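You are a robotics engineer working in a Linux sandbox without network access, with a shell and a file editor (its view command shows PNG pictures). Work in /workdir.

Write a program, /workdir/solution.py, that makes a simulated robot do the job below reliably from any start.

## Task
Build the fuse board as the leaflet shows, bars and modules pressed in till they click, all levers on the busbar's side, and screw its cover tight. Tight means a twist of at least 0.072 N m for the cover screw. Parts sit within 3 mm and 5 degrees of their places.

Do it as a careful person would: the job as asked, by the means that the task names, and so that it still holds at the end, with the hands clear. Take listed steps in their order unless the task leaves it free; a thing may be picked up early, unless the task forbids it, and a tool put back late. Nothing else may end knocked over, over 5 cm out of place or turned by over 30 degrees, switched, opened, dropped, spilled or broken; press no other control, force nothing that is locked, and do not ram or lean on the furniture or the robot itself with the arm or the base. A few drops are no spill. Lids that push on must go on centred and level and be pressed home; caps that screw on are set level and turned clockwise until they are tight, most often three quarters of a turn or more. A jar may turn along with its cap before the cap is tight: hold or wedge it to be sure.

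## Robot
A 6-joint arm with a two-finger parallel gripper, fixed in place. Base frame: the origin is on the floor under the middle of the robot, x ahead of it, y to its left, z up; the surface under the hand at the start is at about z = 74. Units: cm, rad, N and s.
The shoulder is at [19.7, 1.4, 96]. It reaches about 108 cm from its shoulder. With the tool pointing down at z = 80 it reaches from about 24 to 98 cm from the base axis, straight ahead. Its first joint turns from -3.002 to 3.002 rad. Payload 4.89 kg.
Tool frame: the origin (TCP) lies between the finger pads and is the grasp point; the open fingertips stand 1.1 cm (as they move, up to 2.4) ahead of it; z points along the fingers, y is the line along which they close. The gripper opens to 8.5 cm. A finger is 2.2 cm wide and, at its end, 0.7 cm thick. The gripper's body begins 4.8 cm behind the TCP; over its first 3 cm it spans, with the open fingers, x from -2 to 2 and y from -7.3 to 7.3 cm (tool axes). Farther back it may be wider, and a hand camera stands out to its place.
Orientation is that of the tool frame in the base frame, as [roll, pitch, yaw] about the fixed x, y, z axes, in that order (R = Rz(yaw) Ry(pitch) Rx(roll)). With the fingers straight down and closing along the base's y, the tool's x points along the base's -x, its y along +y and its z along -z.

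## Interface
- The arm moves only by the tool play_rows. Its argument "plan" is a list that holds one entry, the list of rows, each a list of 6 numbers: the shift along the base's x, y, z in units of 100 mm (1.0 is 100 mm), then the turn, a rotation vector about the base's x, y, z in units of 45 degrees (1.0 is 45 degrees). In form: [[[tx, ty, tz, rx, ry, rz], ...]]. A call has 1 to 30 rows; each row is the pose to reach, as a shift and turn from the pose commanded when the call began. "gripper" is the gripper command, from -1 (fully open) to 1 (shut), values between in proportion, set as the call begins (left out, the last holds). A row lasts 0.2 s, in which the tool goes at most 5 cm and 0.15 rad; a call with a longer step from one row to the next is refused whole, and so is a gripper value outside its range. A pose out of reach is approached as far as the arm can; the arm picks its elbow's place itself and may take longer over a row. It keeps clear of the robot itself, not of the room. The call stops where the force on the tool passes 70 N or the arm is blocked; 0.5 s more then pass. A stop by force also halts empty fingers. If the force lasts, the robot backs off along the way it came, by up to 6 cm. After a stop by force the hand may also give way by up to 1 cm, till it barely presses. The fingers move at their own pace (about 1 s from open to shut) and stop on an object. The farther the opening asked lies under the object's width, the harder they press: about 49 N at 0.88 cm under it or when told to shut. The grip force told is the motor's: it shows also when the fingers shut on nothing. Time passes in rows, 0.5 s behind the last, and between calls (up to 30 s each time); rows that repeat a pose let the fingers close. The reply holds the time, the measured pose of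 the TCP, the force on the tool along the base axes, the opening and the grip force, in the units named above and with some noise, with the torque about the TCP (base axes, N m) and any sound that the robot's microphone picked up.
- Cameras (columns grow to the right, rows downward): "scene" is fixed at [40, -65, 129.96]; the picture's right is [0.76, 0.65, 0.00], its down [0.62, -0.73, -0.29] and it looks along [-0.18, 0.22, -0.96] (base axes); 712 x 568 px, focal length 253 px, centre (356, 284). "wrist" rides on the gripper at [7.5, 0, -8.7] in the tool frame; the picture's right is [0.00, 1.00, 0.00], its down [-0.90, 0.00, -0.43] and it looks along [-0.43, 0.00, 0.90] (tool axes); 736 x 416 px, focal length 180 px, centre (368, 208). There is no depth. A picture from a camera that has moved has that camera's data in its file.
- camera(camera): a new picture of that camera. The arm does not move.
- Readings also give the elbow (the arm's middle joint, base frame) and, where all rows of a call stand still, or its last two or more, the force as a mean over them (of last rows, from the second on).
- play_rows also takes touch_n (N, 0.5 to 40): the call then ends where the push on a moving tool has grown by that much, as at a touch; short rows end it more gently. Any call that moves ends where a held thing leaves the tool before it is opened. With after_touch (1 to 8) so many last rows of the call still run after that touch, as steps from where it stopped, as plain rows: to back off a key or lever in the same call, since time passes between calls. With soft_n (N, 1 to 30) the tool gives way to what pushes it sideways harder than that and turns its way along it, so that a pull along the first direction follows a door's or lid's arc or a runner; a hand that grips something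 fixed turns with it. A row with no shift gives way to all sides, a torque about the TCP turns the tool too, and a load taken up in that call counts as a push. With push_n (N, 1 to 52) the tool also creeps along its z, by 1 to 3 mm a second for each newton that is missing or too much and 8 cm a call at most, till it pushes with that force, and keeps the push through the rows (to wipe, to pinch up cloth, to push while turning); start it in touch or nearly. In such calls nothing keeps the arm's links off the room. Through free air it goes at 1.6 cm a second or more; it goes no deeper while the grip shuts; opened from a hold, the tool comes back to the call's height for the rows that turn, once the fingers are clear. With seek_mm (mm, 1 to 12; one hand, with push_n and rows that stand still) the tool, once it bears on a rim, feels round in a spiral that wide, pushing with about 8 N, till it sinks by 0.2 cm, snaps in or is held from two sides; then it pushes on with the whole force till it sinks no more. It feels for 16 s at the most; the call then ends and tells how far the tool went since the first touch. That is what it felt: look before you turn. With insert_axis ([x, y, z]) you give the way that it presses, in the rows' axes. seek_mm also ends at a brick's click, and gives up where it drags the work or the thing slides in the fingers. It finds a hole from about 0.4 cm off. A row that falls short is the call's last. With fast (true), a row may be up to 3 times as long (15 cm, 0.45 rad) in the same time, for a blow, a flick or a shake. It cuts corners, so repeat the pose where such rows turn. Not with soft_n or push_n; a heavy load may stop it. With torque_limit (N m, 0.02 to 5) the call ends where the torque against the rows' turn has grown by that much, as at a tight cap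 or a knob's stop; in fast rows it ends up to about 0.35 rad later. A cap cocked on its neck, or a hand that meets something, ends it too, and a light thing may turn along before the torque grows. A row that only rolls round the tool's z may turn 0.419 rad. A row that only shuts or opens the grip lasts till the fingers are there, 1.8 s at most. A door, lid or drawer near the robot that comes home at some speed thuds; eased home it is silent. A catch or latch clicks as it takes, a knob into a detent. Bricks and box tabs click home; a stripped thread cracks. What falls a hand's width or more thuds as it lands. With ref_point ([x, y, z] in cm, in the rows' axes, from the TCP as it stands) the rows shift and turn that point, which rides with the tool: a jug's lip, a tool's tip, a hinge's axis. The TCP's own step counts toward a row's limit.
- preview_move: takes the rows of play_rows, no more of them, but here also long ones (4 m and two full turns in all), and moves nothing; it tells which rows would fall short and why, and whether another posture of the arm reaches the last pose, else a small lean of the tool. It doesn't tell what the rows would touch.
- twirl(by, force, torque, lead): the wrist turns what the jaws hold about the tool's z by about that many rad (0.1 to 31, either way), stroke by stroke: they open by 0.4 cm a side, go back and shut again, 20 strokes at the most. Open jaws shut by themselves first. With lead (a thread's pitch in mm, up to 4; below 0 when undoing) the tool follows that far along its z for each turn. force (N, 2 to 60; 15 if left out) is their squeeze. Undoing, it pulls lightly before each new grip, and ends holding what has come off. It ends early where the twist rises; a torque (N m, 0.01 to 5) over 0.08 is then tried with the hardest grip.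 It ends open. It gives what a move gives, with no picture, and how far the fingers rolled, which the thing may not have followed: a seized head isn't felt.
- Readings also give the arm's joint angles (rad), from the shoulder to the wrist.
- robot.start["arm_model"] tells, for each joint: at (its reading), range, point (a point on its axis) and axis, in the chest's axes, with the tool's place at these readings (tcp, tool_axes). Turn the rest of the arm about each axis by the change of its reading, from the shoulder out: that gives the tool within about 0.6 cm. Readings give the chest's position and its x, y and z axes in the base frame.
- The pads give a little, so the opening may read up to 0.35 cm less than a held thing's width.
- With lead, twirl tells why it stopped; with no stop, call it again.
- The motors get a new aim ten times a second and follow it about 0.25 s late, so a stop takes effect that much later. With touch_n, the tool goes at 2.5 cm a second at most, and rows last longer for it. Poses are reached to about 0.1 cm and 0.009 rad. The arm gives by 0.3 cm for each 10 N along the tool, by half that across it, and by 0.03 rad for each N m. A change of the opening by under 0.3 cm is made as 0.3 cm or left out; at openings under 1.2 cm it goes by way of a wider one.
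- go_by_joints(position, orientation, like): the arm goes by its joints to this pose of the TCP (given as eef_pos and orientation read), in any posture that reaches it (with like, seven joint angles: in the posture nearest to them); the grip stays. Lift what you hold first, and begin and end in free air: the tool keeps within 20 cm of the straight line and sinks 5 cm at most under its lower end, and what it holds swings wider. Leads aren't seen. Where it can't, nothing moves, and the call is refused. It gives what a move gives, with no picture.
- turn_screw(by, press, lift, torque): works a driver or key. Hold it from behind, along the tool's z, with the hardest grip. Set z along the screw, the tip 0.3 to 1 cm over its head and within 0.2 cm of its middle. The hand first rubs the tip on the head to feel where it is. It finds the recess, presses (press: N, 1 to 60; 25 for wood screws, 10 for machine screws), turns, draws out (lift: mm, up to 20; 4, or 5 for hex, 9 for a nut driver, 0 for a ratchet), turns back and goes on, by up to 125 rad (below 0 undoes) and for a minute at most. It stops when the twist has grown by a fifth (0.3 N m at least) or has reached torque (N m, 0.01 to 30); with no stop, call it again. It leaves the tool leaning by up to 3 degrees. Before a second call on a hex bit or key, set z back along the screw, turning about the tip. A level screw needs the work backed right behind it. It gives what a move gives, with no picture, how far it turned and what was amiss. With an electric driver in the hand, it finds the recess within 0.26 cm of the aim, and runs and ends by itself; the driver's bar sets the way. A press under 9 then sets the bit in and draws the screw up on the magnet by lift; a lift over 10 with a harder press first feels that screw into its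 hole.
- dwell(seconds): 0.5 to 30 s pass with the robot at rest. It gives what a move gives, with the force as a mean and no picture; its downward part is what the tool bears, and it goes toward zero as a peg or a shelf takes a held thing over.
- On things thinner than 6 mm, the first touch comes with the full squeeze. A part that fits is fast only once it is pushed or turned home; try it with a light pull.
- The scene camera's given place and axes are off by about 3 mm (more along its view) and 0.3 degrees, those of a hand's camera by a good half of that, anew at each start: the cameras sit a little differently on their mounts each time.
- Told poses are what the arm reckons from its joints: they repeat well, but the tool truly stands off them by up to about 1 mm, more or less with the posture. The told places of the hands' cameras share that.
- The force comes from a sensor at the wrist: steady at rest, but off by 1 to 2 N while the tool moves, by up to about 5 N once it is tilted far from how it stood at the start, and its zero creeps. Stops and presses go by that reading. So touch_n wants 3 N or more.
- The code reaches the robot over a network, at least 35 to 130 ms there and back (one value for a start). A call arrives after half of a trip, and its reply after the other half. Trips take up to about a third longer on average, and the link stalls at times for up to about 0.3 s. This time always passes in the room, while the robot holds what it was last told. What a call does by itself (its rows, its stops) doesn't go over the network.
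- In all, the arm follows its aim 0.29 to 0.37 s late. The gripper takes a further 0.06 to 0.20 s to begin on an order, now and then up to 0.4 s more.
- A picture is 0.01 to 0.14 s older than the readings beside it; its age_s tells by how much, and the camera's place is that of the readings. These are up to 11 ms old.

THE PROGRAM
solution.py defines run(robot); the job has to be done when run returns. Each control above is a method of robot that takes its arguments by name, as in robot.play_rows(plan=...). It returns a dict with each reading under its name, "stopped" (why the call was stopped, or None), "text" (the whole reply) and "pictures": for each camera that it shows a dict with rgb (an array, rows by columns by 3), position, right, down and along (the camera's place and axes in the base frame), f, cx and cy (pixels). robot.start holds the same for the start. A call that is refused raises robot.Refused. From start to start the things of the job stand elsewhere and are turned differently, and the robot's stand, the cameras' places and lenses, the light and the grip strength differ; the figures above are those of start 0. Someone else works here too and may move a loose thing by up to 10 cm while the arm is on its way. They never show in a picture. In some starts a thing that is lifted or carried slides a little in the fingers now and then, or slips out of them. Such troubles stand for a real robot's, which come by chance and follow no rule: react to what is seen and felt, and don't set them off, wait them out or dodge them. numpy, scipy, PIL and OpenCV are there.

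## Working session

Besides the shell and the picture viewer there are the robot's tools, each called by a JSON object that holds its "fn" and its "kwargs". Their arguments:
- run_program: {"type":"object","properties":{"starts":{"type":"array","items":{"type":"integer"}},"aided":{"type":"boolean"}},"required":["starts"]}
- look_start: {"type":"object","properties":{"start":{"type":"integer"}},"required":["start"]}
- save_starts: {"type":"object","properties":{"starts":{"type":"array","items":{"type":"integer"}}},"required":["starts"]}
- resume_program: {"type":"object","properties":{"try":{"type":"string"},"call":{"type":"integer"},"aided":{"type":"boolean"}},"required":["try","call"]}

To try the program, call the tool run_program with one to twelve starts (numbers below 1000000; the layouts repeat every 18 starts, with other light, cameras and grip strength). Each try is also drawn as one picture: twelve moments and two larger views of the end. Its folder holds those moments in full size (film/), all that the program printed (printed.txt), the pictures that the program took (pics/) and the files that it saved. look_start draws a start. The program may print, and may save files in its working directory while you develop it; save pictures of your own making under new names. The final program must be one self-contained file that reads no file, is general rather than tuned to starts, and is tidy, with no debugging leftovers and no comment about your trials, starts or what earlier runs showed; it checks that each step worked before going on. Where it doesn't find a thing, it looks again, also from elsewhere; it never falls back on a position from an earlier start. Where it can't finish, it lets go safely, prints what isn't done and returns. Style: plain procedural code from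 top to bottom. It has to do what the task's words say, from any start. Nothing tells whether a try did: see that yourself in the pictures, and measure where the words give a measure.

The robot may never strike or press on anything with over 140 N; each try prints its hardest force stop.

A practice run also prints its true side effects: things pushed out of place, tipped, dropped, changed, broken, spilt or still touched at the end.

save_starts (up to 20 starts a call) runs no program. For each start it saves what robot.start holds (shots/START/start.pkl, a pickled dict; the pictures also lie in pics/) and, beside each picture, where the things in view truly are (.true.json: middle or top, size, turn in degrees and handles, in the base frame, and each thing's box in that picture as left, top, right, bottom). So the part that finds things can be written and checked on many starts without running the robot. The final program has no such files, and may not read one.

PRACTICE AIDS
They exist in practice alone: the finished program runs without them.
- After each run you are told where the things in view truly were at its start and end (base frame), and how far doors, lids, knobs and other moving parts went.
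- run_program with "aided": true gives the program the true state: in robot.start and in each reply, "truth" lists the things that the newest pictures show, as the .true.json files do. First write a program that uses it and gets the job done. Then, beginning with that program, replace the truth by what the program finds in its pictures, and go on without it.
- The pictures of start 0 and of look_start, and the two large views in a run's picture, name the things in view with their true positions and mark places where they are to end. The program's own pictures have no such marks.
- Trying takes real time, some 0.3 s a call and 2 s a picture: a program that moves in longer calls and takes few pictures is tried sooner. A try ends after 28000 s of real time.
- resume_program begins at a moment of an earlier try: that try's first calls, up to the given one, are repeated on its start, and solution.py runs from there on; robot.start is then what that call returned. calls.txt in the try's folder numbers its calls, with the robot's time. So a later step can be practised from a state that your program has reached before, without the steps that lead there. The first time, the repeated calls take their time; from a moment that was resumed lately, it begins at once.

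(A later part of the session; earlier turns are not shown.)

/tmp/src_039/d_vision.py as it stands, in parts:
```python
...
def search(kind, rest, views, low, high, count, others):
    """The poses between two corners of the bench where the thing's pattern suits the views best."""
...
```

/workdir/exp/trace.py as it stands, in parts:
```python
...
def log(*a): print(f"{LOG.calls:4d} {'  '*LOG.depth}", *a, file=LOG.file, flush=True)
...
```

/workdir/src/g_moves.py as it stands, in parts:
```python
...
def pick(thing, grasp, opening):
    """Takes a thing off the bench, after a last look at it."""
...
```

{"fn": "run_program", "kwargs": {"starts": [72,73,74,75,76,77,78,79,80,81,82,83], "aided": true}}

```text
start 72: the program crashed; ended at 2384 s after 1161 calls; force stops 0; side effects: none; picture: runs/041_start72/film.png
truly, at the start (base frame, cm): fuse board case middle [63.1, -48.6, 77.7], turned 126.0 degrees; cable entry middle [54.0, -28.2, 75.7], turned -23.0 degrees; cable entry middle [68.0, -10.4, 75.7], turned 38.0 degrees; fuse board cover middle [85.8, -29.3, 75.3], turned -132.0 degrees; earth bar middle [20.3, -69.7, 74.6], turned 73.0 degrees; neutral bar middle [14.8, -64.8, 74.6], turned 39.0 degrees; busbar middle [45.0, -35.2, 75.3], turned -138.0 degrees; main switch middle [32.8, -51.8, 75.8], turned 105.0 degrees; earth leakage switch middle [32.7, -86.7, 75.8], turned -102.0 degrees; orange lever breaker middle [30.7, -67.8, 77.9], turned -133.0 degrees; orange lever breaker middle [43.0, -59.6, 77.9], turned -122.0 degrees; blue lever breaker middle [52.2, -62.1, 77.9], turned -132.0 degrees; blue lever breaker middle [44.4, -71.5, 77.9], turned -148.0 degrees; green lever breaker middle [48.7, -84.2, 77.9], turned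 -166.0 degrees; green lever breaker middle [37.9, -63.2, 77.9], turned -145.0 degrees; blanking module middle [65.5, -23.0, 74.9], turned 29.0 degrees
truly, at the end (base frame, cm): fuse board case middle [63.1, -48.4, 77.7], turned 126.0 degrees; fuse board cover middle [63.1, -48.4, 81.9], turned 126.0 degrees; main switch middle [58.4, -41.9, 80.4], turned 126.0 degrees; earth leakage switch middle [60.5, -44.8, 80.4], turned 126.0 degrees; cover screw middle [26.8, -65.0, 74.3], turned -124.0 degrees
Trouble: the screw slipped out of the fingers.
Trouble: the screw did not go into its place.
Trouble: the screw did not go into its place.
Traceback (most recent call last):
  File "solution.py", line 1569, in run
    while jobs and persist(*jobs[0][1:]):
                   ~~~~~~~^^^^^^^^^^^^^^
  File "solution.py", line 1659, in persist
    return _persist(job2,*d)
  File "solution.py", line 1558, in persist
    job(*details)
    ~~~^^^^^^^^^^
  File "solution.py", line 1657, in job2
    if n[0]>3 or time.time()-LOG.t0>9000: raise SystemError('gave up (debug)')
                                          ^^^^^^^^^^^^^^^^^^^^^^^^^^^^^^^^^^^^
SystemError: gave up (debug)

start 73: the program crashed; ended at 1660 s after 799 calls; force stops 0; side effects: none; picture: runs/041_start73/film.png
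truly, at the start (base frame, cm): fuse board case middle [58.8, -36.4, 77.7], turned 145.0 degrees; cable entry middle [35.0, -38.8, 75.7], turned -136.0 degrees; cable entry middle [55.2, -12.2, 75.7], turned -150.0 degrees; fuse board cover middle [87.3, -13.1, 75.3], turned -135.0 degrees; earth bar middle [31.3, -51.2, 74.6], turned -152.0 degrees; neutral bar middle [39.8, -80.8, 74.6], turned -142.0 degrees; busbar middle [35.7, -26.0, 74.6], turned -124.0 degrees; main switch middle [38.8, -45.7, 77.9], turned -145.0 degrees; earth leakage switch middle [53.7, -72.1, 75.8], turned 77.0 degrees; orange lever breaker middle [29.3, -62.2, 77.9], turned -119.0 degrees; orange lever breaker middle [48.0, -54.1, 77.9], turned -135.0 degrees; blue lever breaker middle [40.4, -57.2, 77.9], turned -134.0 degrees; blue lever breaker middle [26.7, -68.4, 77.9], turned -147.0 degrees; green lever breaker middle [40.2, -63.5, 77.9], turned -121.0 degrees; green lever breaker middle [28.5, -41.7, 77.9], turned -132.0 degrees; blanking module middle [64.7, -10.7, 74.9], turned -136.0 degrees
truly, at the end (base frame, cm): fuse board case middle [58.8, -36.4, 77.7], turned 145.0 degrees; cable entry middle [48.2, -41.0, 79.7], turned -35.0 degrees; cable entry middle [58.0, -47.9, 79.7], turned 145.0 degrees; fuse board cover middle [87.3, -13.1, 75.3], turned -135.0 degrees; earth bar middle [59.6, -45.0, 78.5], turned 145.0 degrees; neutral bar middle [50.4, -38.6, 78.5], turned -35.0 degrees; busbar middle [64.0, -32.2, 78.5], turned -35.0 degrees; main switch middle [52.2, -31.7, 80.4], turned 145.0 degrees; earth leakage switch middle [55.1, -33.8, 80.4], turned 145.0 degrees; orange lever breaker middle [57.4, -35.4, 80.4], turned 145.0 degrees; orange lever breaker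 middle [58.8, -36.4, 80.4], turned 145.0 degrees; blue lever breaker middle [60.3, -37.5, 80.4], turned 145.0 degrees; blue lever breaker middle [61.8, -38.5, 80.4], turned 145.0 degrees; green lever breaker middle [40.2, -63.5, 77.9], turned -121.0 degrees; green lever breaker middle [61.1, -61.3, 74.9], turned -29.0 degrees; blanking module middle [64.7, -10.7, 74.9], turned -136.0 degrees
Trouble: the fingers missed the busbar.
Trouble: the busbar did not come down on the bench.
Trouble: the arm was stopped on its way: stopped in row 9: the held thing left the tool; the commanded pose is now the measured one.
Trouble: the green lever breaker slipped out of the fingers.
Trouble: the arm was stopped on its way: stopped in row 13: the held thing left the tool; the commanded pose is now the measured one.
Trouble: the case was not found.
Trouble: the case was not found.
Traceback (most recent call last):
  File "solution.py", line 1569, in run
    while jobs and persist(*jobs[0][1:]):
                   ~~~~~~~^^^^^^^^^^^^^^
  File "solution.py", line 1659, in persist
    return _persist(job2,*d)
  File "solution.py", line 1558, in persist
    job(*details)
    ~~~^^^^^^^^^^
  File "solution.py", line 1657, in job2
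    if n[0]>3 or time.time()-LOG.t0>9000: raise SystemError('gave up (debug)')
                                          ^^^^^^^^^^^^^^^^^^^^^^^^^^^^^^^^^^^^
SystemError: gave up (debug)

start 74: the program crashed; ended at 3402 s after 1444 calls; force stops 0; side effects: none; picture: runs/041_start74/film.png
truly, at the start (base frame, cm): fuse board case middle [63.9, -38.5, 77.7], turned -133.0 degrees; cable entry middle [34.4, -46.6, 75.7], turned 12.0 degrees; cable entry middle [51.2, -20.2, 75.7], turned 1.0 degrees; fuse board cover middle [96.1, -17.0, 75.3], turned 54.0 degrees; earth bar middle [17.2, -58.2, 74.6], turned 129.0 degrees; neutral bar middle [30.1, -58.3, 74.6], turned -112.0 degrees; busbar middle [51.2, -27.1, 75.3], turned -130.0 degrees; main switch middle [46.1, -52.7, 75.8], turned 174.0 degrees; earth leakage switch middle [56.2, -74.1, 75.8], turned 39.0 degrees; orange lever breaker middle [25.5, -63.8, 77.9], turned -139.0 degrees; orange lever breaker middle [54.6, -60.5, 77.9], turned -102.0 degrees; blue lever breaker middle [38.3, -54.4, 77.9], turned -137.0 degrees; blue lever breaker middle [37.8, -75.2, 77.9], turned -103.0 degrees; green lever breaker middle [44.1, -65.6, 77.9], turned -137.0 degrees; green lever breaker middle [40.1, -68.3, 77.9], turned -131.0 degrees; blanking module middle [63.8, -16.1, 74.9], turned -166.0 degrees
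truly, at the end (base frame, cm): fuse board case middle [64.0, -38.7, 77.7], turned -133.0 degrees; fuse board cover middle [64.0, -38.7, 81.9], turned -133.0 degrees; orange lever breaker middle [64.0, -38.7, 80.4], turned -133.0 degrees; blue lever breaker middle [65.2, -37.4, 80.4], turned -133.0 degrees; blue lever breaker middle [66.5, -36.1, 80.4], turned -133.0 degrees; green lever breaker middle [67.7, -34.7, 80.4], turned -133.0 degrees; green lever breaker middle [68.9, -33.4, 80.4], turned -133.0 degrees; blanking module middle [70.2, -32.1, 80.0], turned 47.0 degrees; yellow screwdriver middle [31.1, -60.9, 75.5], turned -168.0 degrees; fuse board leaflet middle [82.4, -58.2, 87.3], turned -135.0 degrees
Trouble: the fingers missed the neutral bar.
Trouble: the arm was stopped on its way: stopped in row 4: the held thing left the tool; the commanded pose is now the measured one.
Trouble: the arm was stopped on its way: stopped in row 8: the held thing left the tool; the commanded pose is now the measured one.
Trouble: the arm was stopped on its way: stopped in row 14: the held thing left the tool; the commanded pose is now the measured one.
Trouble: the arm was stopped on its way: stopped in row 12: the held thing left the tool; the commanded pose is now the measured one.
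Trouble: a screw did not get tight.
Trouble: a screw did not get tight.
Trouble: a screw did not get tight.
Traceback (most recent call last):
  File "solution.py", line 1569, in run
    while jobs and persist(*jobs[0][1:]):
                   ~~~~~~~^^^^^^^^^^^^^^
  File "solution.py", line 1659, in persist
    return _persist(job2,*d)
  File "solution.py", line 1558, in persist
    job(*details)
    ~~~^^^^^^^^^^
  File "solution.py", line 1657, in job2
    if n[0]>3 or time.time()-LOG.t0>9000: raise SystemError('gave up (debug)')
                                          ^^^^^^^^^^^^^^^^^^^^^^^^^^^^^^^^^^^^
SystemError: gave up (debug)

start 75: the program crashed; ended at 1988 s after 985 calls; force stops 0; side effects: none; picture: runs/041_start75/film.png
truly, at the start (base frame, cm): fuse board case middle [68.4, -45.2, 77.7], turned -137.0 degrees; cable entry middle [73.1, -14.1, 75.7], turned -10.0 degrees; cable entry middle [66.3, -22.5, 75.7], turned 52.0 degrees; fuse board cover middle [98.5, -24.1, 75.3], turned -125.0 degrees; earth bar middle [34.4, -57.6, 74.6], turned 28.0 degrees; neutral bar middle [20.4, -73.9, 74.6], turned 75.0 degrees; busbar middle [45.5, -45.6, 74.6], turned -132.0 degrees; main switch middle [47.6, -55.1, 75.8], turned -127.0 degrees; earth leakage switch middle [33.7, -85.2, 75.8], turned -61.0 degrees; orange lever breaker middle [28.6, -66.5, 77.9], turned -133.0 degrees; orange lever breaker middle [71.5, -68.5, 77.9], turned -123.0 degrees; blue lever breaker middle [47.7, -74.3, 77.9], turned -155.0 degrees; blue lever breaker middle [38.8, -75.7, 77.9], turned -145.0 degrees; green lever breaker middle [65.1, -82.9, 77.9], turned -144.0 degrees; green lever breaker middle [39.0, -67.1, 77.9], turned -154.0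 degrees; blanking module middle [84.0, -54.8, 74.9], turned 10.0 degrees
truly, at the end (base frame, cm): fuse board case middle [68.4, -45.2, 77.7], turned -137.0 degrees; cable entry middle [79.5, -48.4, 79.7], turned 43.0 degrees; cable entry middle [70.7, -56.5, 79.7], turned -137.0 degrees; fuse board cover middle [98.5, -24.1, 75.3], turned -125.0 degrees; earth bar middle [77.0, -46.2, 78.5], turned -137.0 degrees; neutral bar middle [68.7, -53.8, 78.5], turned 43.0 degrees; busbar middle [65.4, -39.3, 78.5], turned 43.0 degrees; main switch middle [62.4, -50.7, 80.4], turned -137.0 degrees; earth leakage switch middle [65.1, -48.2, 80.4], turned -137.0 degrees; orange lever breaker middle [67.1, -46.4, 80.4], turned -137.0 degrees; orange lever breaker middle [68.4, -45.2, 80.4], turned -137.0 degrees; blue lever breaker middle [71.0, -42.7, 80.4], turned -137.0 degrees; blue lever breaker middle [69.7, -44.0, 80.4], turned -137.0 degrees; green lever breaker middle [65.1, -82.9, 77.9], turned -144.0 degrees; green lever breaker middle [72.3, -41.5, 80.4], turned -137.0 degrees; blanking module middle [84.0, -54.8, 74.9], turned 10.0 degrees
Trouble: the arm was stopped on its way: stopped in row 5: the held thing left the tool; the commanded pose is now the measured one.
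Trouble: the arm was stopped on its way: stopped in row 4: the held thing left the tool; the commanded pose is now the measured one.
Trouble: the orange lever breaker slipped out of the fingers.
Trouble: the green lever breaker was not found.
Trouble: the green lever breaker was not found.
Trouble: the green lever breaker was not found.
Traceback (most recent call last):
  File "solution.py", line 1569, in run
    while jobs and persist(*jobs[0][1:]):
                   ~~~~~~~^^^^^^^^^^^^^^
  File "solution.py", line 1659, in persist
    return _persist(job2,*d)
  File "solution.py", line 1558, in persist
    job(*details)
    ~~~^^^^^^^^^^
  File "solution.py", line 1657, in job2
    if n[0]>3 or time.time()-LOG.t0>9000: raise SystemError('gave up (debug)')
                                          ^^^^^^^^^^^^^^^^^^^^^^^^^^^^^^^^^^^^
SystemError: gave up (debug)

start 76: the program crashed; ended at 1202 s after 600 calls; force stops 0; side effects: none; picture: runs/041_start76/film.png
truly, at the start (base frame, cm): fuse board case middle [65.3, -38.3, 77.7], turned -134.0 degrees; cable entry middle [45.1, -35.2, 75.7], turned -117.0 degrees; cable entry middle [52.2, -23.3, 75.7], turned 178.0 degrees; fuse board cover middle [91.8, -19.6, 75.3], turned -138.0 degrees; earth bar middle [19.9, -64.3, 74.6], turned 5.0 degrees; neutral bar middle [55.7, -77.4, 74.6], turned -55.0 degrees; busbar middle [33.8, -48.7, 74.6], turned -159.0 degrees; main switch middle [52.5, -53.6, 77.9], turned 52.0 degrees; earth leakage switch middle [58.4, -67.5, 75.8], turned -57.0 degrees; orange lever breaker middle [29.8, -67.5, 77.9], turned -132.0 degrees; orange lever breaker middle [48.0, -58.6, 77.9], turned -134.0 degrees; blue lever breaker middle [41.2, -58.2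, 77.9], turned -132.0 degrees; blue lever breaker middle [36.8, -76.9, 77.9], turned -101.0 degrees; green lever breaker middle [45.3, -67.8, 77.9], turned -140.0 degrees; green lever breaker middle [34.3, -63.4, 77.9], turned -131.0 degrees; blanking module middle [58.2, -17.7, 74.9], turned -130.0 degrees
truly, at the end (base frame, cm): fuse board case middle [65.3, -38.3, 77.7], turned -134.0 degrees; cable entry middle [45.1, -35.1, 75.7], turned -117.0 degrees; cable entry middle [68.2, -49.3, 81.7], turned 49.0 degrees; fuse board cover middle [101.1, -23.0, 75.3], turned -138.0 degrees; earth bar middle [74.0, -38.8, 78.5], turned 46.0 degrees; neutral bar middle [66.2, -46.9, 78.5], turned -134.0 degrees; busbar middle [62.0, -32.5, 78.5], turned 46.0 degrees; main switch middle [52.5, -53.6, 77.9], turned 52.0 degrees; earth leakage switch middle [58.4, -67.5, 75.8], turned -57.0 degrees; orange lever breaker middle [29.8, -67.5, 77.9], turned -132.0 degrees; orange lever breaker middle [48.0, -58.6, 77.9], turned -134.0 degrees; blue lever breaker middle [41.2, -58.2, 77.9], turned -132.0 degrees; blue lever breaker middle [36.8, -76.9, 77.9], turned -101.0 degrees; green lever breaker middle [45.3, -67.8, 77.9], turned -140.0 degrees; green lever breaker middle [34.3, -63.4, 77.9], turned -131.0 degrees; blanking module middle [58.2, -17.7, 74.9], turned -130.0 degrees
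Trouble: the arm was stopped on its way: stopped in row 5: the held thing left the tool; the commanded pose is now the measured one.
Trouble: the arm was stopped on its way: stopped in row 29: the held thing left the tool; the commanded pose is now the measured one.
Trouble: the cable entry did not go into its place.
Trouble: the cable entry did not go into its place.
Traceback (most recent call last):
  File "solution.py", line 1569, in run
    while jobs and persist(*jobs[0][1:]):
                   ~~~~~~~^^^^^^^^^^^^^^
  File "solution.py", line 1659, in persist
    return _persist(job2,*d)
  File "solution.py", line 1558, in persist
    job(*details)
    ~~~^^^^^^^^^^
  File "solution.py", line 1657, in job2
    if n[0]>3 or time.time()-LOG.t0>9000: raise SystemError('gave up (debug)')
                                          ^^^^^^^^^^^^^^^^^^^^^^^^^^^^^^^^^^^^
SystemError: gave up (debug)

start 77: the program crashed; ended at 922 s after 423 calls; force stops 0; side effects: none; picture: runs/041_start77/film.png
truly, at the start (base frame, cm): fuse board case middle [49.4, -51.2, 77.7], turned -135.0 degrees; cable entry middle [29.2, -62.4, 75.7], turned 167.0 degrees; cable entry middle [78.5, -8.6, 75.7], turned 147.0 degrees; fuse board cover middle [84.2, -29.0, 75.3], turned 36.0 degrees; earth bar middle [36.4, -81.3, 74.6], turned -38.0 degrees; neutral bar middle [24.4, -56.7, 74.6], turned 86.0 degrees; busbar middle [38.0, -40.8, 74.6], turned -144.0 degrees; main switch middle [8.5, -79.9, 75.8], turned 14.0 degrees; earth leakage switch middle [17.6, -91.2, 75.8], turned 177.0 degrees; orange lever breaker middle [18.4, -78.3, 77.9], turned -124.0 degrees; orange lever breaker middle [42.9, -73.1, 77.9], turned -163.0 degrees; blue lever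 breaker middle [26.2, -67.7, 77.9], turned -135.0 degrees; blue lever breaker middle [30.8, -96.2, 77.9], turned -111.0 degrees; green lever breaker middle [35.0, -90.9, 77.9], turned -111.0 degrees; green lever breaker middle [14.9, -65.5, 77.9], turned -123.0 degrees; blanking module middle [54.1, -25.5, 74.9], turned 33.0 degrees
truly, at the end (base frame, cm): fuse board case middle [49.4, -51.2, 77.7], turned -135.0 degrees; cable entry middle [29.2, -62.4, 75.7], turned 167.0 degrees; cable entry middle [78.5, -8.6, 75.7], turned 147.0 degrees; fuse board cover middle [84.2, -29.0, 75.3], turned 36.0 degrees; earth bar middle [36.4, -81.3, 74.6], turned -38.0 degrees; neutral bar middle [50.1, -59.8, 78.6], turned -135.0 degrees; busbar middle [46.1, -45.4, 78.5], turned -135.0 degrees; main switch middle [8.5, -79.9, 75.8], turned 14.0 degrees; earth leakage switch middle [17.6, -91.2, 75.8], turned 177.0 degrees; orange lever breaker middle [18.4, -78.3, 77.9], turned -124.0 degrees; orange lever breaker middle [42.9, -73.1, 77.9], turned -163.0 degrees; blue lever breaker middle [26.2, -67.7, 77.9], turned -135.0 degrees; blue lever breaker middle [30.8, -96.2, 77.9], turned -111.0 degrees; green lever breaker middle [35.0, -90.9, 77.9], turned -111.0 degrees; green lever breaker middle [14.9, -65.5, 77.9], turned -123.0 degrees; blanking module middle [54.1, -25.5, 74.9], turned 33.0 degrees
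Trouble: the fingers missed the neutral bar.
Trouble: the neutral bar slipped out of the fingers.
Trouble: the neutral bar was not found.
Traceback (most recent call last):
  File "solution.py", line 1569, in run
    while jobs and persist(*jobs[0][1:]):
                   ~~~~~~~^^^^^^^^^^^^^^
  File "solution.py", line 1659, in persist
    return _persist(job2,*d)
  File "solution.py", line 1558, in persist
    job(*details)
    ~~~^^^^^^^^^^
  File "solution.py", line 1657, in job2
    if n[0]>3 or time.time()-LOG.t0>9000: raise SystemError('gave up (debug)')
                                          ^^^^^^^^^^^^^^^^^^^^^^^^^^^^^^^^^^^^
SystemError: gave up (debug)

start 78: the program crashed; ended at 551 s after 205 calls; force stops 0; side effects: none; picture: runs/041_start78/film.png
truly, at the start (base frame, cm): fuse board case middle [55.9, -52.0, 77.7], turned -141.0 degrees; cable entry middle [50.8, -30.0, 75.7], turned 73.0 degrees; cable entry middle [60.7, -28.5, 75.7], turned 101.0 degrees; fuse board cover middle [88.1, -27.5, 75.3], turned 157.0 degrees; earth bar middle [29.2, -51.9, 74.6], turned -15.0 degrees; neutral bar middle [16.6, -67.0, 74.6], turned 179.0 degrees; busbar middle [40.3, -42.2, 74.6], turned -118.0 degrees; main switch middle [34.4, -60.6, 77.9], turned -133.0 degrees; earth leakage switch middle [17.3, -86.0, 75.8], turned 4.0 degrees; orange lever breaker middle [20.7, -58.5, 77.9], turned -162.0 degrees; orange lever breaker middle [47.2, -70.3, 77.9], turned -131.0 degrees; blue lever breaker middle [29.7, -65.2, 77.9], turned -126.0 degrees; blue lever breaker middle [40.9, -79.0, 77.9], turned -136.0 degrees; green lever breaker middle [39.5, -88.7, 77.9], turned -140.0 degrees; green lever breaker middle [27.6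, -78.6, 77.9], turned -126.0 degrees; blanking module middle [55.3, -19.7, 74.9], turned 117.0 degrees
truly, at the end (base frame, cm): fuse board case middle [55.9, -52.0, 77.7], turned -141.0 degrees; cable entry middle [50.8, -30.0, 75.7], turned 73.0 degrees; cable entry middle [60.7, -28.5, 75.7], turned 101.0 degrees; fuse board cover middle [88.1, -27.5, 75.3], turned 157.0 degrees; earth bar middle [29.2, -51.9, 74.6], turned -15.0 degrees; neutral bar middle [16.6, -67.1, 74.6], turned 179.0 degrees; busbar middle [53.3, -45.9, 78.5], turned -142.0 degrees; main switch middle [34.4, -60.6, 77.9], turned -133.0 degrees; earth leakage switch middle [17.3, -86.0, 75.8], turned 4.0 degrees; orange lever breaker middle [20.7, -58.5, 77.9], turned -162.0 degrees; orange lever breaker middle [47.2, -70.3, 77.9], turned -131.0 degrees; blue lever breaker middle [29.7, -65.2, 77.9], turned -126.0 degrees; blue lever breaker middle [40.9, -79.0, 77.9], turned -136.0 degrees; green lever breaker middle [39.5, -88.7, 77.9], turned -140.0 degrees; green lever breaker middle [27.6, -78.6, 77.9], turned -126.0 degrees; blanking module middle [55.3, -19.7, 74.9], turned 117.0 degrees
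Trouble: the neutral bar did not come down on the bench.
Trouble: the neutral bar did not come down on the bench.
Trouble: the neutral bar did not come down on the bench.
Traceback (most recent call last):
  File "solution.py", line 1569, in run
    while jobs and persist(*jobs[0][1:]):
                   ~~~~~~~^^^^^^^^^^^^^^
  File "solution.py", line 1659, in persist
    return _persist(job2,*d)
  File "solution.py", line 1558, in persist
    job(*details)
    ~~~^^^^^^^^^^
  File "solution.py", line 1657, in job2
    if n[0]>3 or time.time()-LOG.t0>9000: raise SystemError('gave up (debug)')
                                          ^^^^^^^^^^^^^^^^^^^^^^^^^^^^^^^^^^^^
SystemError: gave up (debug)

start 79: the program ran to its end; ended at 2605 s after 1096 calls; force stops 0; side effects: none; picture: runs/041_start79/film.png
truly, at the start (base frame, cm): fuse board case middle [57.8, -34.9, 77.7], turned -143.0 degrees; cable entry middle [63.7, -8.5, 75.7], turned -113.0 degrees; cable entry middle [50.7, -13.2, 75.7], turned 140.0 degrees; fuse board cover middle [89.2, -7.9, 75.3], turned 38.0 degrees; earth bar middle [27.3, -44.6, 74.6], turned -48.0 degrees; neutral bar middle [13.2, -54.6, 74.6], turned -170.0 degrees; busbar middle [40.2, -24.6, 74.6], turned 50.0 degrees; main switch middle [32.5, -39.8, 77.9], turned -148.0 degrees; earth leakage switch middle [23.8, -71.1, 75.8], turned 88.0 degrees; orange lever breaker middle [27.4, -57.4, 77.9], turned -133.0 degrees; orange lever breaker middle [42.0, -47.5, 77.9], turned -117.0 degrees; blue lever breaker middle [37.3, -49.9, 77.9], turned -127.0 degrees; blue lever breaker middle [49.5, -67.6, 77.9], turned -148.0 degrees; green lever breaker middle [34.8, -67.6, 77.9], turned -103.0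 degrees; green lever breaker middle [36.0, -59.4, 77.9], turned -145.0 degrees; blanking module middle [56.5, -5.5, 74.9], turned -2.0 degrees
truly, at the end (base frame, cm): fuse board case middle [57.6, -35.0, 77.7], turned -143.0 degrees; fuse board cover middle [57.6, -35.0, 81.9], turned -143.0 degrees; main switch middle [51.1, -39.9, 80.4], turned -142.0 degrees; earth leakage switch middle [54.0, -37.7, 80.4], turned -143.0 degrees; orange lever breaker middle [57.6, -35.0, 80.4], turned -143.0 degrees; orange lever breaker middle [56.2, -36.1, 80.4], turned -143.0 degrees; blue lever breaker middle [59.0, -33.9, 80.4], turned -143.0 degrees; blue lever breaker middle [60.5, -32.8, 80.4], turned -142.0 degrees; green lever breaker middle [63.3, -30.6, 80.4], turned -143.0 degrees; green lever breaker middle [61.9, -31.7, 80.4], turned -143.0 degrees; blanking module middle [64.8, -29.6, 80.0], turned -143.0 degrees; yellow screwdriver middle [73.5, 2.5, 75.5], turned -135.0 degrees; screw holder middle [70.7, 7.8, 74.6], turned -135.0 degrees
Trouble: the fingers missed the screw.
Trouble: the screwdriver is no longer where it was seen.
The fuse board is built, its cover is screwed tight, and the screwdriver is back in its place.

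start 80: the program crashed; ended at 3022 s after 1318 calls; force stops 0; side effects: none; picture: runs/041_start80/film.png
truly, at the start (base frame, cm): fuse board case middle [57.7, -45.4, 77.7], turned -138.0 degrees; cable entry middle [65.3, -19.1, 75.7], turned -123.0 degrees; cable entry middle [69.1, -9.2, 75.7], turned -122.0 degrees; fuse board cover middle [95.1, -20.3, 75.3], turned 125.0 degrees; earth bar middle [21.2, -56.7, 74.6], turned -76.0 degrees; neutral bar middle [36.5, -39.9, 74.6], turned 137.0 degrees; busbar middle [46.7, -34.0, 75.3], turned -124.0 degrees; main switch middle [29.5, -49.5, 75.8], turned -110.0 degrees; earth leakage switch middle [19.7, -71.0, 75.8], turned -130.0 degrees; orange lever breaker middle [28.0, -67.4, 77.9], turned -153.0 degrees; orange lever breaker middle [42.3, -57.2, 77.9], turned -132.0 degrees; blue lever breaker middle [41.5, -66.1, 77.9], turned -135.0 degrees; blue lever breaker middle [43.2, -83.7, 77.9], turned -131.0 degrees; green lever breaker middle [41.9, -74.5, 77.9], turned -157.0 degrees; green lever breaker middle [30.8, -63.1, 77.9], turned -135.0 degrees; blanking module middle [81.5, -32.2, 74.9], turned -31.0 degrees
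truly, at the end (base frame, cm): fuse board case middle [60.2, -46.5, 77.7], turned -146.0 degrees; fuse board cover middle [60.3, -46.5, 81.9], turned -146.0 degrees; main switch middle [53.5, -51.0, 80.4], turned -146.0 degrees; earth leakage switch middle [56.5, -49.0, 80.4], turned -146.0 degrees; orange lever breaker middle [60.2, -46.5, 80.4], turned -146.0 degrees; orange lever breaker middle [58.7, -47.5, 80.4], turned -146.0 degrees; blue lever breaker middle [61.7, -45.5, 80.4], turned -146.0 degrees; blue lever breaker middle [63.2, -44.5, 80.4], turned -146.0 degrees; green lever breaker middle [66.2, -42.5, 80.4], turned -146.0 degrees; green lever breaker middle [64.7, -43.5, 80.4], turned -146.0 degrees; blanking module middle [67.7, -41.5, 80.0], turned -146.0 degrees; yellow screwdriver middle [41.0, -67.4, 74.8], turned 14.0 degrees
Trouble: the arm was stopped on its way: stopped in row 3: the held thing left the tool; the commanded pose is now the measured one.
Trouble: a screw did not get tight.
Trouble: the case was not found.
Trouble: the arm was stopped on its way: stopped in row 16: the held thing left the tool; the commanded pose is now the measured one.
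Trouble: the arm was stopped on its way: stopped in row 9: the held thing left the tool; the commanded pose is now the measured one.
Trouble: the case was not found.
Trouble: the case was not found.
Traceback (most recent call last):
  File "solution.py", line 1569, in run
    while jobs and persist(*jobs[0][1:]):
                   ~~~~~~~^^^^^^^^^^^^^^
  File "solution.py", line 1659, in persist
    return _persist(job2,*d)
  File "solution.py", line 1558, in persist
    job(*details)
    ~~~^^^^^^^^^^
  File "solution.py", line 1657, in job2
    if n[0]>3 or time.time()-LOG.t0>9000: raise SystemError('gave up (debug)')
                                          ^^^^^^^^^^^^^^^^^^^^^^^^^^^^^^^^^^^^
SystemError: gave up (debug)

start 81: the program crashed; ended at 826 s after 367 calls; force stops 0; side effects: fb entry0 on the floor; picture: runs/041_start81/film.png
truly, at the start (base frame, cm): fuse board case middle [63.3, -44.6, 77.7], turned -138.0 degrees; cable entry middle [60.2, -26.4, 75.7], turned -112.0 degrees; cable entry middle [52.8, -23.8, 75.7], turned 43.0 degrees; fuse board cover middle [85.0, -21.8, 75.3], turned -129.0 degrees; earth bar middle [28.8, -47.6, 74.6], turned -24.0 degrees; neutral bar middle [40.1, -93.4, 74.6], turned 98.0 degrees; busbar middle [42.0, -38.0, 74.6], turned 86.0 degrees; main switch middle [14.9, -68.1, 75.8], turned 15.0 degrees; earth leakage switch middle [20.0, -55.0, 75.8], turned 124.0 degrees; orange lever breaker middle [29.3, -65.6, 77.9], turned -135.0 degrees; orange lever breaker middle [50.4, -61.0, 77.9], turned -139.0 degrees; blue lever breaker middle [35.3, -57.3, 77.9], turned -120.0 degrees; blue lever breaker middle [28.2, -70.9, 77.9], turned -129.0 degrees; green lever breaker middle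 [38.6, -73.1, 77.9], turned -114.0 degrees; green lever breaker middle [32.4, -61.8, 77.9], turned -137.0 degrees; blanking module middle [62.9, -7.2, 74.9], turned 98.0 degrees
truly, at the end (base frame, cm): fuse board case middle [63.3, -44.6, 77.7], turned -138.0 degrees; cable entry middle [-19.4, 135.2, 0.7], turned 74.0 degrees; cable entry middle [65.5, -56.0, 79.7], turned -138.0 degrees; fuse board cover middle [85.0, -21.8, 75.3], turned -129.0 degrees; earth bar middle [71.9, -45.7, 78.5], turned 42.0 degrees; neutral bar middle [63.6, -53.2, 78.5], turned -138.0 degrees; busbar middle [60.4, -38.6, 78.5], turned 42.0 degrees; main switch middle [14.9, -68.1, 75.8], turned 15.0 degrees; earth leakage switch middle [20.0, -55.0, 75.8], turned 124.0 degrees; orange lever breaker middle [29.3, -65.6, 77.9], turned -135.0 degrees; orange lever breaker middle [50.4, -61.0, 77.9], turned -139.0 degrees; blue lever breaker middle [35.3, -57.3, 77.9], turned -120.0 degrees; blue lever breaker middle [28.2, -70.9, 77.9], turned -129.0 degrees; green lever breaker middle [38.6, -73.1, 77.9], turned -114.0 degrees; green lever breaker middle [32.4, -61.8, 77.9], turned -137.0 degrees; blanking module middle [62.9, -7.2, 74.9], turned 98.0 degrees
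Trouble: the arm was stopped on its way: stopped in row 10: the held thing left the tool; the commanded pose is now the measured one.
Trouble: the cable entry is no longer where it was seen.
Trouble: the cable entry is no longer where it was seen.
Traceback (most recent call last):
  File "solution.py", line 1569, in run
    while jobs and persist(*jobs[0][1:]):
                   ~~~~~~~^^^^^^^^^^^^^^
  File "solution.py", line 1659, in persist
    return _persist(job2,*d)
  File "solution.py", line 1558, in persist
    job(*details)
    ~~~^^^^^^^^^^
  File "solution.py", line 1657, in job2
    if n[0]>3 or time.time()-LOG.t0>9000: raise SystemError('gave up (debug)')
                                          ^^^^^^^^^^^^^^^^^^^^^^^^^^^^^^^^^^^^
SystemError: gave up (debug)

start 82: the program crashed; ended at 2018 s after 985 calls; force stops 0; side effects: none; picture: runs/041_start82/film.png
truly, at the start (base frame, cm): fuse board case middle [60.8, -51.4, 77.7], turned -135.0 degrees; cable entry middle [47.9, -38.5, 75.7], turned 27.0 degrees; cable entry middle [62.3, -21.9, 75.7], turned -119.0 degrees; fuse board cover middle [88.6, -28.7, 75.3], turned -149.0 degrees; earth bar middle [32.5, -57.8, 74.6], turned -44.0 degrees; neutral bar middle [17.4, -80.5, 74.6], turned 101.0 degrees; busbar middle [40.0, -37.0, 74.6], turned 46.0 degrees; main switch middle [41.9, -62.4, 77.9], turned -147.0 degrees; earth leakage switch middle [49.4, -84.5, 75.8], turned 163.0 degrees; orange lever breaker middle [27.3, -75.7, 77.9], turned -143.0 degrees; orange lever breaker middle [49.8, -70.4, 77.9], turned -125.0 degrees; blue lever breaker middle [38.0, -66.8, 77.9], turned -140.0 degrees; blue lever breaker middle [27.5, -82.0, 77.9], turned -137.0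 degrees; green lever breaker middle [42.1, -86.4, 77.9], turned -130.0 degrees; green lever breaker middle [28.3, -68.9, 77.9], turned -111.0 degrees; blanking module middle [56.4, -30.9, 74.9], turned -118.0 degrees
truly, at the end (base frame, cm): fuse board case middle [60.7, -51.5, 77.7], turned -135.0 degrees; fuse board cover middle [60.7, -51.5, 81.9], turned -135.0 degrees; main switch middle [55.0, -57.2, 80.4], turned -135.0 degrees; earth leakage switch middle [57.5, -54.6, 80.4], turned -135.0 degrees; orange lever breaker middle [59.5, -52.7, 80.4], turned -135.0 degrees; orange lever breaker middle [60.7, -51.5, 80.4], turned -135.0 degrees; blue lever breaker middle [62.0, -50.2, 80.4], turned -135.0 degrees; blue lever breaker middle [63.3, -48.9, 80.4], turned -135.0 degrees; green lever breaker middle [65.8, -46.4, 80.4], turned -135.0 degrees; green lever breaker middle [64.6, -47.6, 80.4], turned -135.0 degrees; blanking module middle [67.1, -45.1, 80.0], turned 45.0 degrees; cover screw middle [69.0, -43.2, 81.8], turned 133.0 degrees; yellow screwdriver middle [76.4, -16.1, 75.5], turned -131.0 degrees; screw holder middle [74.2, -9.9, 74.6], turned -135.0 degrees; fuse board leaflet middle [80.5, -73.3, 87.3], turned -137.0 degrees
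Trouble: the neutral bar is no longer where it was seen.
Trouble: the screw does not stand in its hole.
Trouble: the fingers missed the screw.
Trouble: the fingers missed the screw.
Traceback (most recent call last):
  File "solution.py", line 1569, in run
    while jobs and persist(*jobs[0][1:]):
                   ~~~~~~~^^^^^^^^^^^^^^
  File "solution.py", line 1659, in persist
    return _persist(job2,*d)
  File "solution.py", line 1558, in persist
    job(*details)
    ~~~^^^^^^^^^^
  File "solution.py", line 1657, in job2
    if n[0]>3 or time.time()-LOG.t0>9000: raise SystemError('gave up (debug)')
                                          ^^^^^^^^^^^^^^^^^^^^^^^^^^^^^^^^^^^^
SystemError: gave up (debug)

start 83: the program crashed; ended at 3241 s after 1392 calls; force stops 0; side effects: none; picture: runs/041_start83/film.png
truly, at the start (base frame, cm): fuse board case middle [63.4, -35.5, 77.7], turned -135.0 degrees; cable entry middle [44.9, -30.2, 75.7], turned 119.0 degrees; cable entry middle [94.0, 8.0, 75.7], turned -126.0 degrees; fuse board cover middle [93.4, -17.3, 75.3], turned -143.0 degrees; earth bar middle [40.4, -38.5, 74.6], turned 127.0 degrees; neutral bar middle [33.9, -82.2, 74.6], turned 63.0 degrees; busbar middle [48.4, -49.5, 74.6], turned -63.0 degrees; main switch middle [23.6, -55.5, 75.8], turned -49.0 degrees; earth leakage switch middle [66.8, -57.2, 75.8], turned 117.0 degrees; orange lever breaker middle [34.1, -63.8, 77.9], turned -139.0 degrees; orange lever breaker middle [48.2, -61.2, 77.9], turned -107.0 degrees; blue lever breaker middle [37.6, -50.8, 77.9], turned -118.0 degrees; blue lever breaker middle [41.7, -73.9, 77.9], turned -136.0 degrees; green lever breaker middle [45.1, -68.8, 77.9], turned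 -157.0 degrees; green lever breaker middle [37.0, -57.9, 77.9], turned -137.0 degrees; blanking module middle [59.8, -15.9, 74.9], turned -124.0 degrees
truly, at the end (base frame, cm): fuse board case middle [63.3, -35.6, 77.7], turned -135.0 degrees; fuse board cover middle [63.4, -35.7, 81.9], turned -135.0 degrees; blue lever breaker middle [65.9, -33.0, 80.4], turned -135.0 degrees; green lever breaker middle [68.4, -30.5, 80.4], turned -135.0 degrees; green lever breaker middle [67.2, -31.8, 80.4], turned -135.0 degrees; blanking module middle [69.7, -29.2, 80.0], turned 45.0 degrees; yellow screwdriver middle [30.8, -61.4, 75.5], turned -168.0 degrees
Trouble: a screw did not get tight.
Trouble: the screw was not found.
Trouble: a screw did not get tight.
Traceback (most recent call last):
  File "solution.py", line 1569, in run
    while jobs and persist(*jobs[0][1:]):
                   ~~~~~~~^^^^^^^^^^^^^^
  File "solution.py", line 1659, in persist
    return _persist(job2,*d)
  File "solution.py", line 1558, in persist
    job(*details)
    ~~~^^^^^^^^^^
  File "solution.py", line 1657, in job2
    if n[0]>3 or time.time()-LOG.t0>9000: raise SystemError('gave up (debug)')
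                                          ^^^^^^^^^^^^^^^^^^^^^^^^^^^^^^^^^^^^
SystemError: gave up (debug)
```

```bash
cd /workdir; cat > slips.py <<'E'
import sys,re
for d in sys.argv[1:]:
    L=[re.sub(r'\s+',' ',l).strip() for l in open(d+'/log.txt')]; plan=pick=''; n=0
    for l in L:
        if re.match(r'\d+ plan ',l): plan=l
        if re.match(r'\d+ pick \w.* w ',l): pick=l; n+=1
        if 'left the tool' in l and ' . ' in l:
            print(d[-2:],'pick#',n,pick[:60],'|',re.search(r'last \w+ w \S+ back \[.*?\]',plan).group(0),'|',re.sub(r'stopped in|: the held.*one','',l))
    print(d[-2:],'picks',n)
E
python3 slips.py runs/041_*
```

```text
72 pick# 24 763 pick screw w 0.88 grip 43.9 | last True w 0.8 back [-0.38 -0. 0.92] | 770 . [ 56.97 -37.5 86.56] F [-0.7 -0.1 -1. ] w 0.0  row 3 []
72 picks 27
73 pick# 7 238 pick earth bar w 7.99 grip 44.4 | last False w 8.0 back [0. 0.5 0.87] | 239 . [ 23.02 -60.06 88.92] F [-2.1 1.5 3.4] w 3.27  row 9 ['heard: thud']
73 pick# 18 557 pick blue lever breaker w 4.49 grip 44.5 | last True w 4.44 back [0. 0. 1.] | 591 . [ 28.84 -41.34 83.32] F [-1.8 0.7 2.1] w 3.14  row 5 []
73 pick# 19 591 pick green lever breaker w 3.14 grip 1.8 | last True w 4.44 back [0. 0. 1.] | 601 . [ 60.98 -55.29 88.93] F [-1. 0.2 -0.7] w 0.0  row 13 []
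73 picks 19
74 pick# 16 504 pick orange lever breaker w 4.5 grip 45.8 | last True w 4.44 back [0. 0. 1.] | 505 . [ 54.62 -60.09 93.1 ] F [-0.5 -0.5 -0.3] w 0.99  row 4 []
74 pick# 23 715 pick blanking module w 4.5 grip 45.4 | last True w 4.44 back [0. 0. 1.] | 716 . [ 51.99 -50.13 93.2 ] F [-0.2 -0.2 -0.4] w 0.0  row 8 ['heard: thud']
74 pick# 26 781 pick blanking module w 4.5 grip 45.0 | last True w 4.44 back [0. 0. 1.] | 782 . [ 51.6 -50.16 93.19] F [ 0.2 0. -0.1] w 0.47  row 14 ['heard: thud']
74 pick# 29 859 pick cover w 6.79 grip 46.3 | last True w 6.62 back [-0.26 0. 0.97] | 860 . [ 90.16 -24.62 92.11] F [ 0.2 -0.3 -0.3] w 1.4  row 12 ['heard: thud']
74 picks 38
75 pick# 15 456 pick earth leakage switch w 4.52 grip 50.8 | last True w 4.44 back [0. 0. 1.] | 457 . [ 44.22 -54.93 93.24] F [-0.7 -0.7 -0.4] w 0.0  row 5 []
75 pick# 20 614 pick orange lever breaker w 4.52 grip 50.6 | last True w 4.44 back [0. 0. 1.] | 615 . [ 43.57 -54.54 93.21] F [-0.2 0.4 -1.3] w 3.31  row 4 []
75 picks 24
76 pick# 3 124 pick neutral bar w 2.48 grip 44.1 | last False w 2.4 back [-0.26 0.97 0. ] | 125 . [ 56.18 -76.03 88.92] F [1.2 1. 0.2] w 0.0  row 5 []
76 pick# 10 302 pick cable entry w 1.4 grip 44.0 | last True w 1.38 back [0. 0. 1.] | 303 . [ 68.25 -49.48 89.98] F [0.49 0.53 0.68] w 0.0  row 29 []
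76 picks 12
77 pick# 6 219 pick neutral bar w 0.88 grip 57.0 | last True w 0.9 back [0. 0. 1.] | 223 . [ 50.01 -59.85 85.4 ] F [-0.3 -0.3 0.7] w 0.0  row 13 []
77 picks 6
78 picks 5
79 picks 29
80 pick# 1 59 pick busbar w 1.2 grip 42.6 | last True w 1.2 back [0. 0. 1.] | 60 . [ 46.7 -33.86 87.97] F [-0.3 0.8 -0.3] w 0.0  row 3 []
80 pick# 29 890 pick screwdriver w 3.36 grip 42.1 | last True w 3.26 back [-0.52 0. 0.86] | 1118 . [ 35.65 -61.09 96.51] F [-3.4 0.7 15.9] w 1.04  row 16 ['heard: thud']
80 pick# 29 890 pick screwdriver w 3.36 grip 42.1 | last True w 3.26 back [-0.52 0. 0.86] | 1120 . [ 33.87 -62.21 96.46] F [ 0. 0.6 -1.3] w 0.0  row 9 []
80 picks 29
81 pick# 9 298 pick cable entry w 1.39 grip 70.0 | last True w 1.38 back [0. 0. 1.] | 299 . [ 63.99 -31.22 90.69] F [-0.6 0.6 0. ] w 0.0  row 10 []
81 picks 9
82 picks 28
83 picks 33
```

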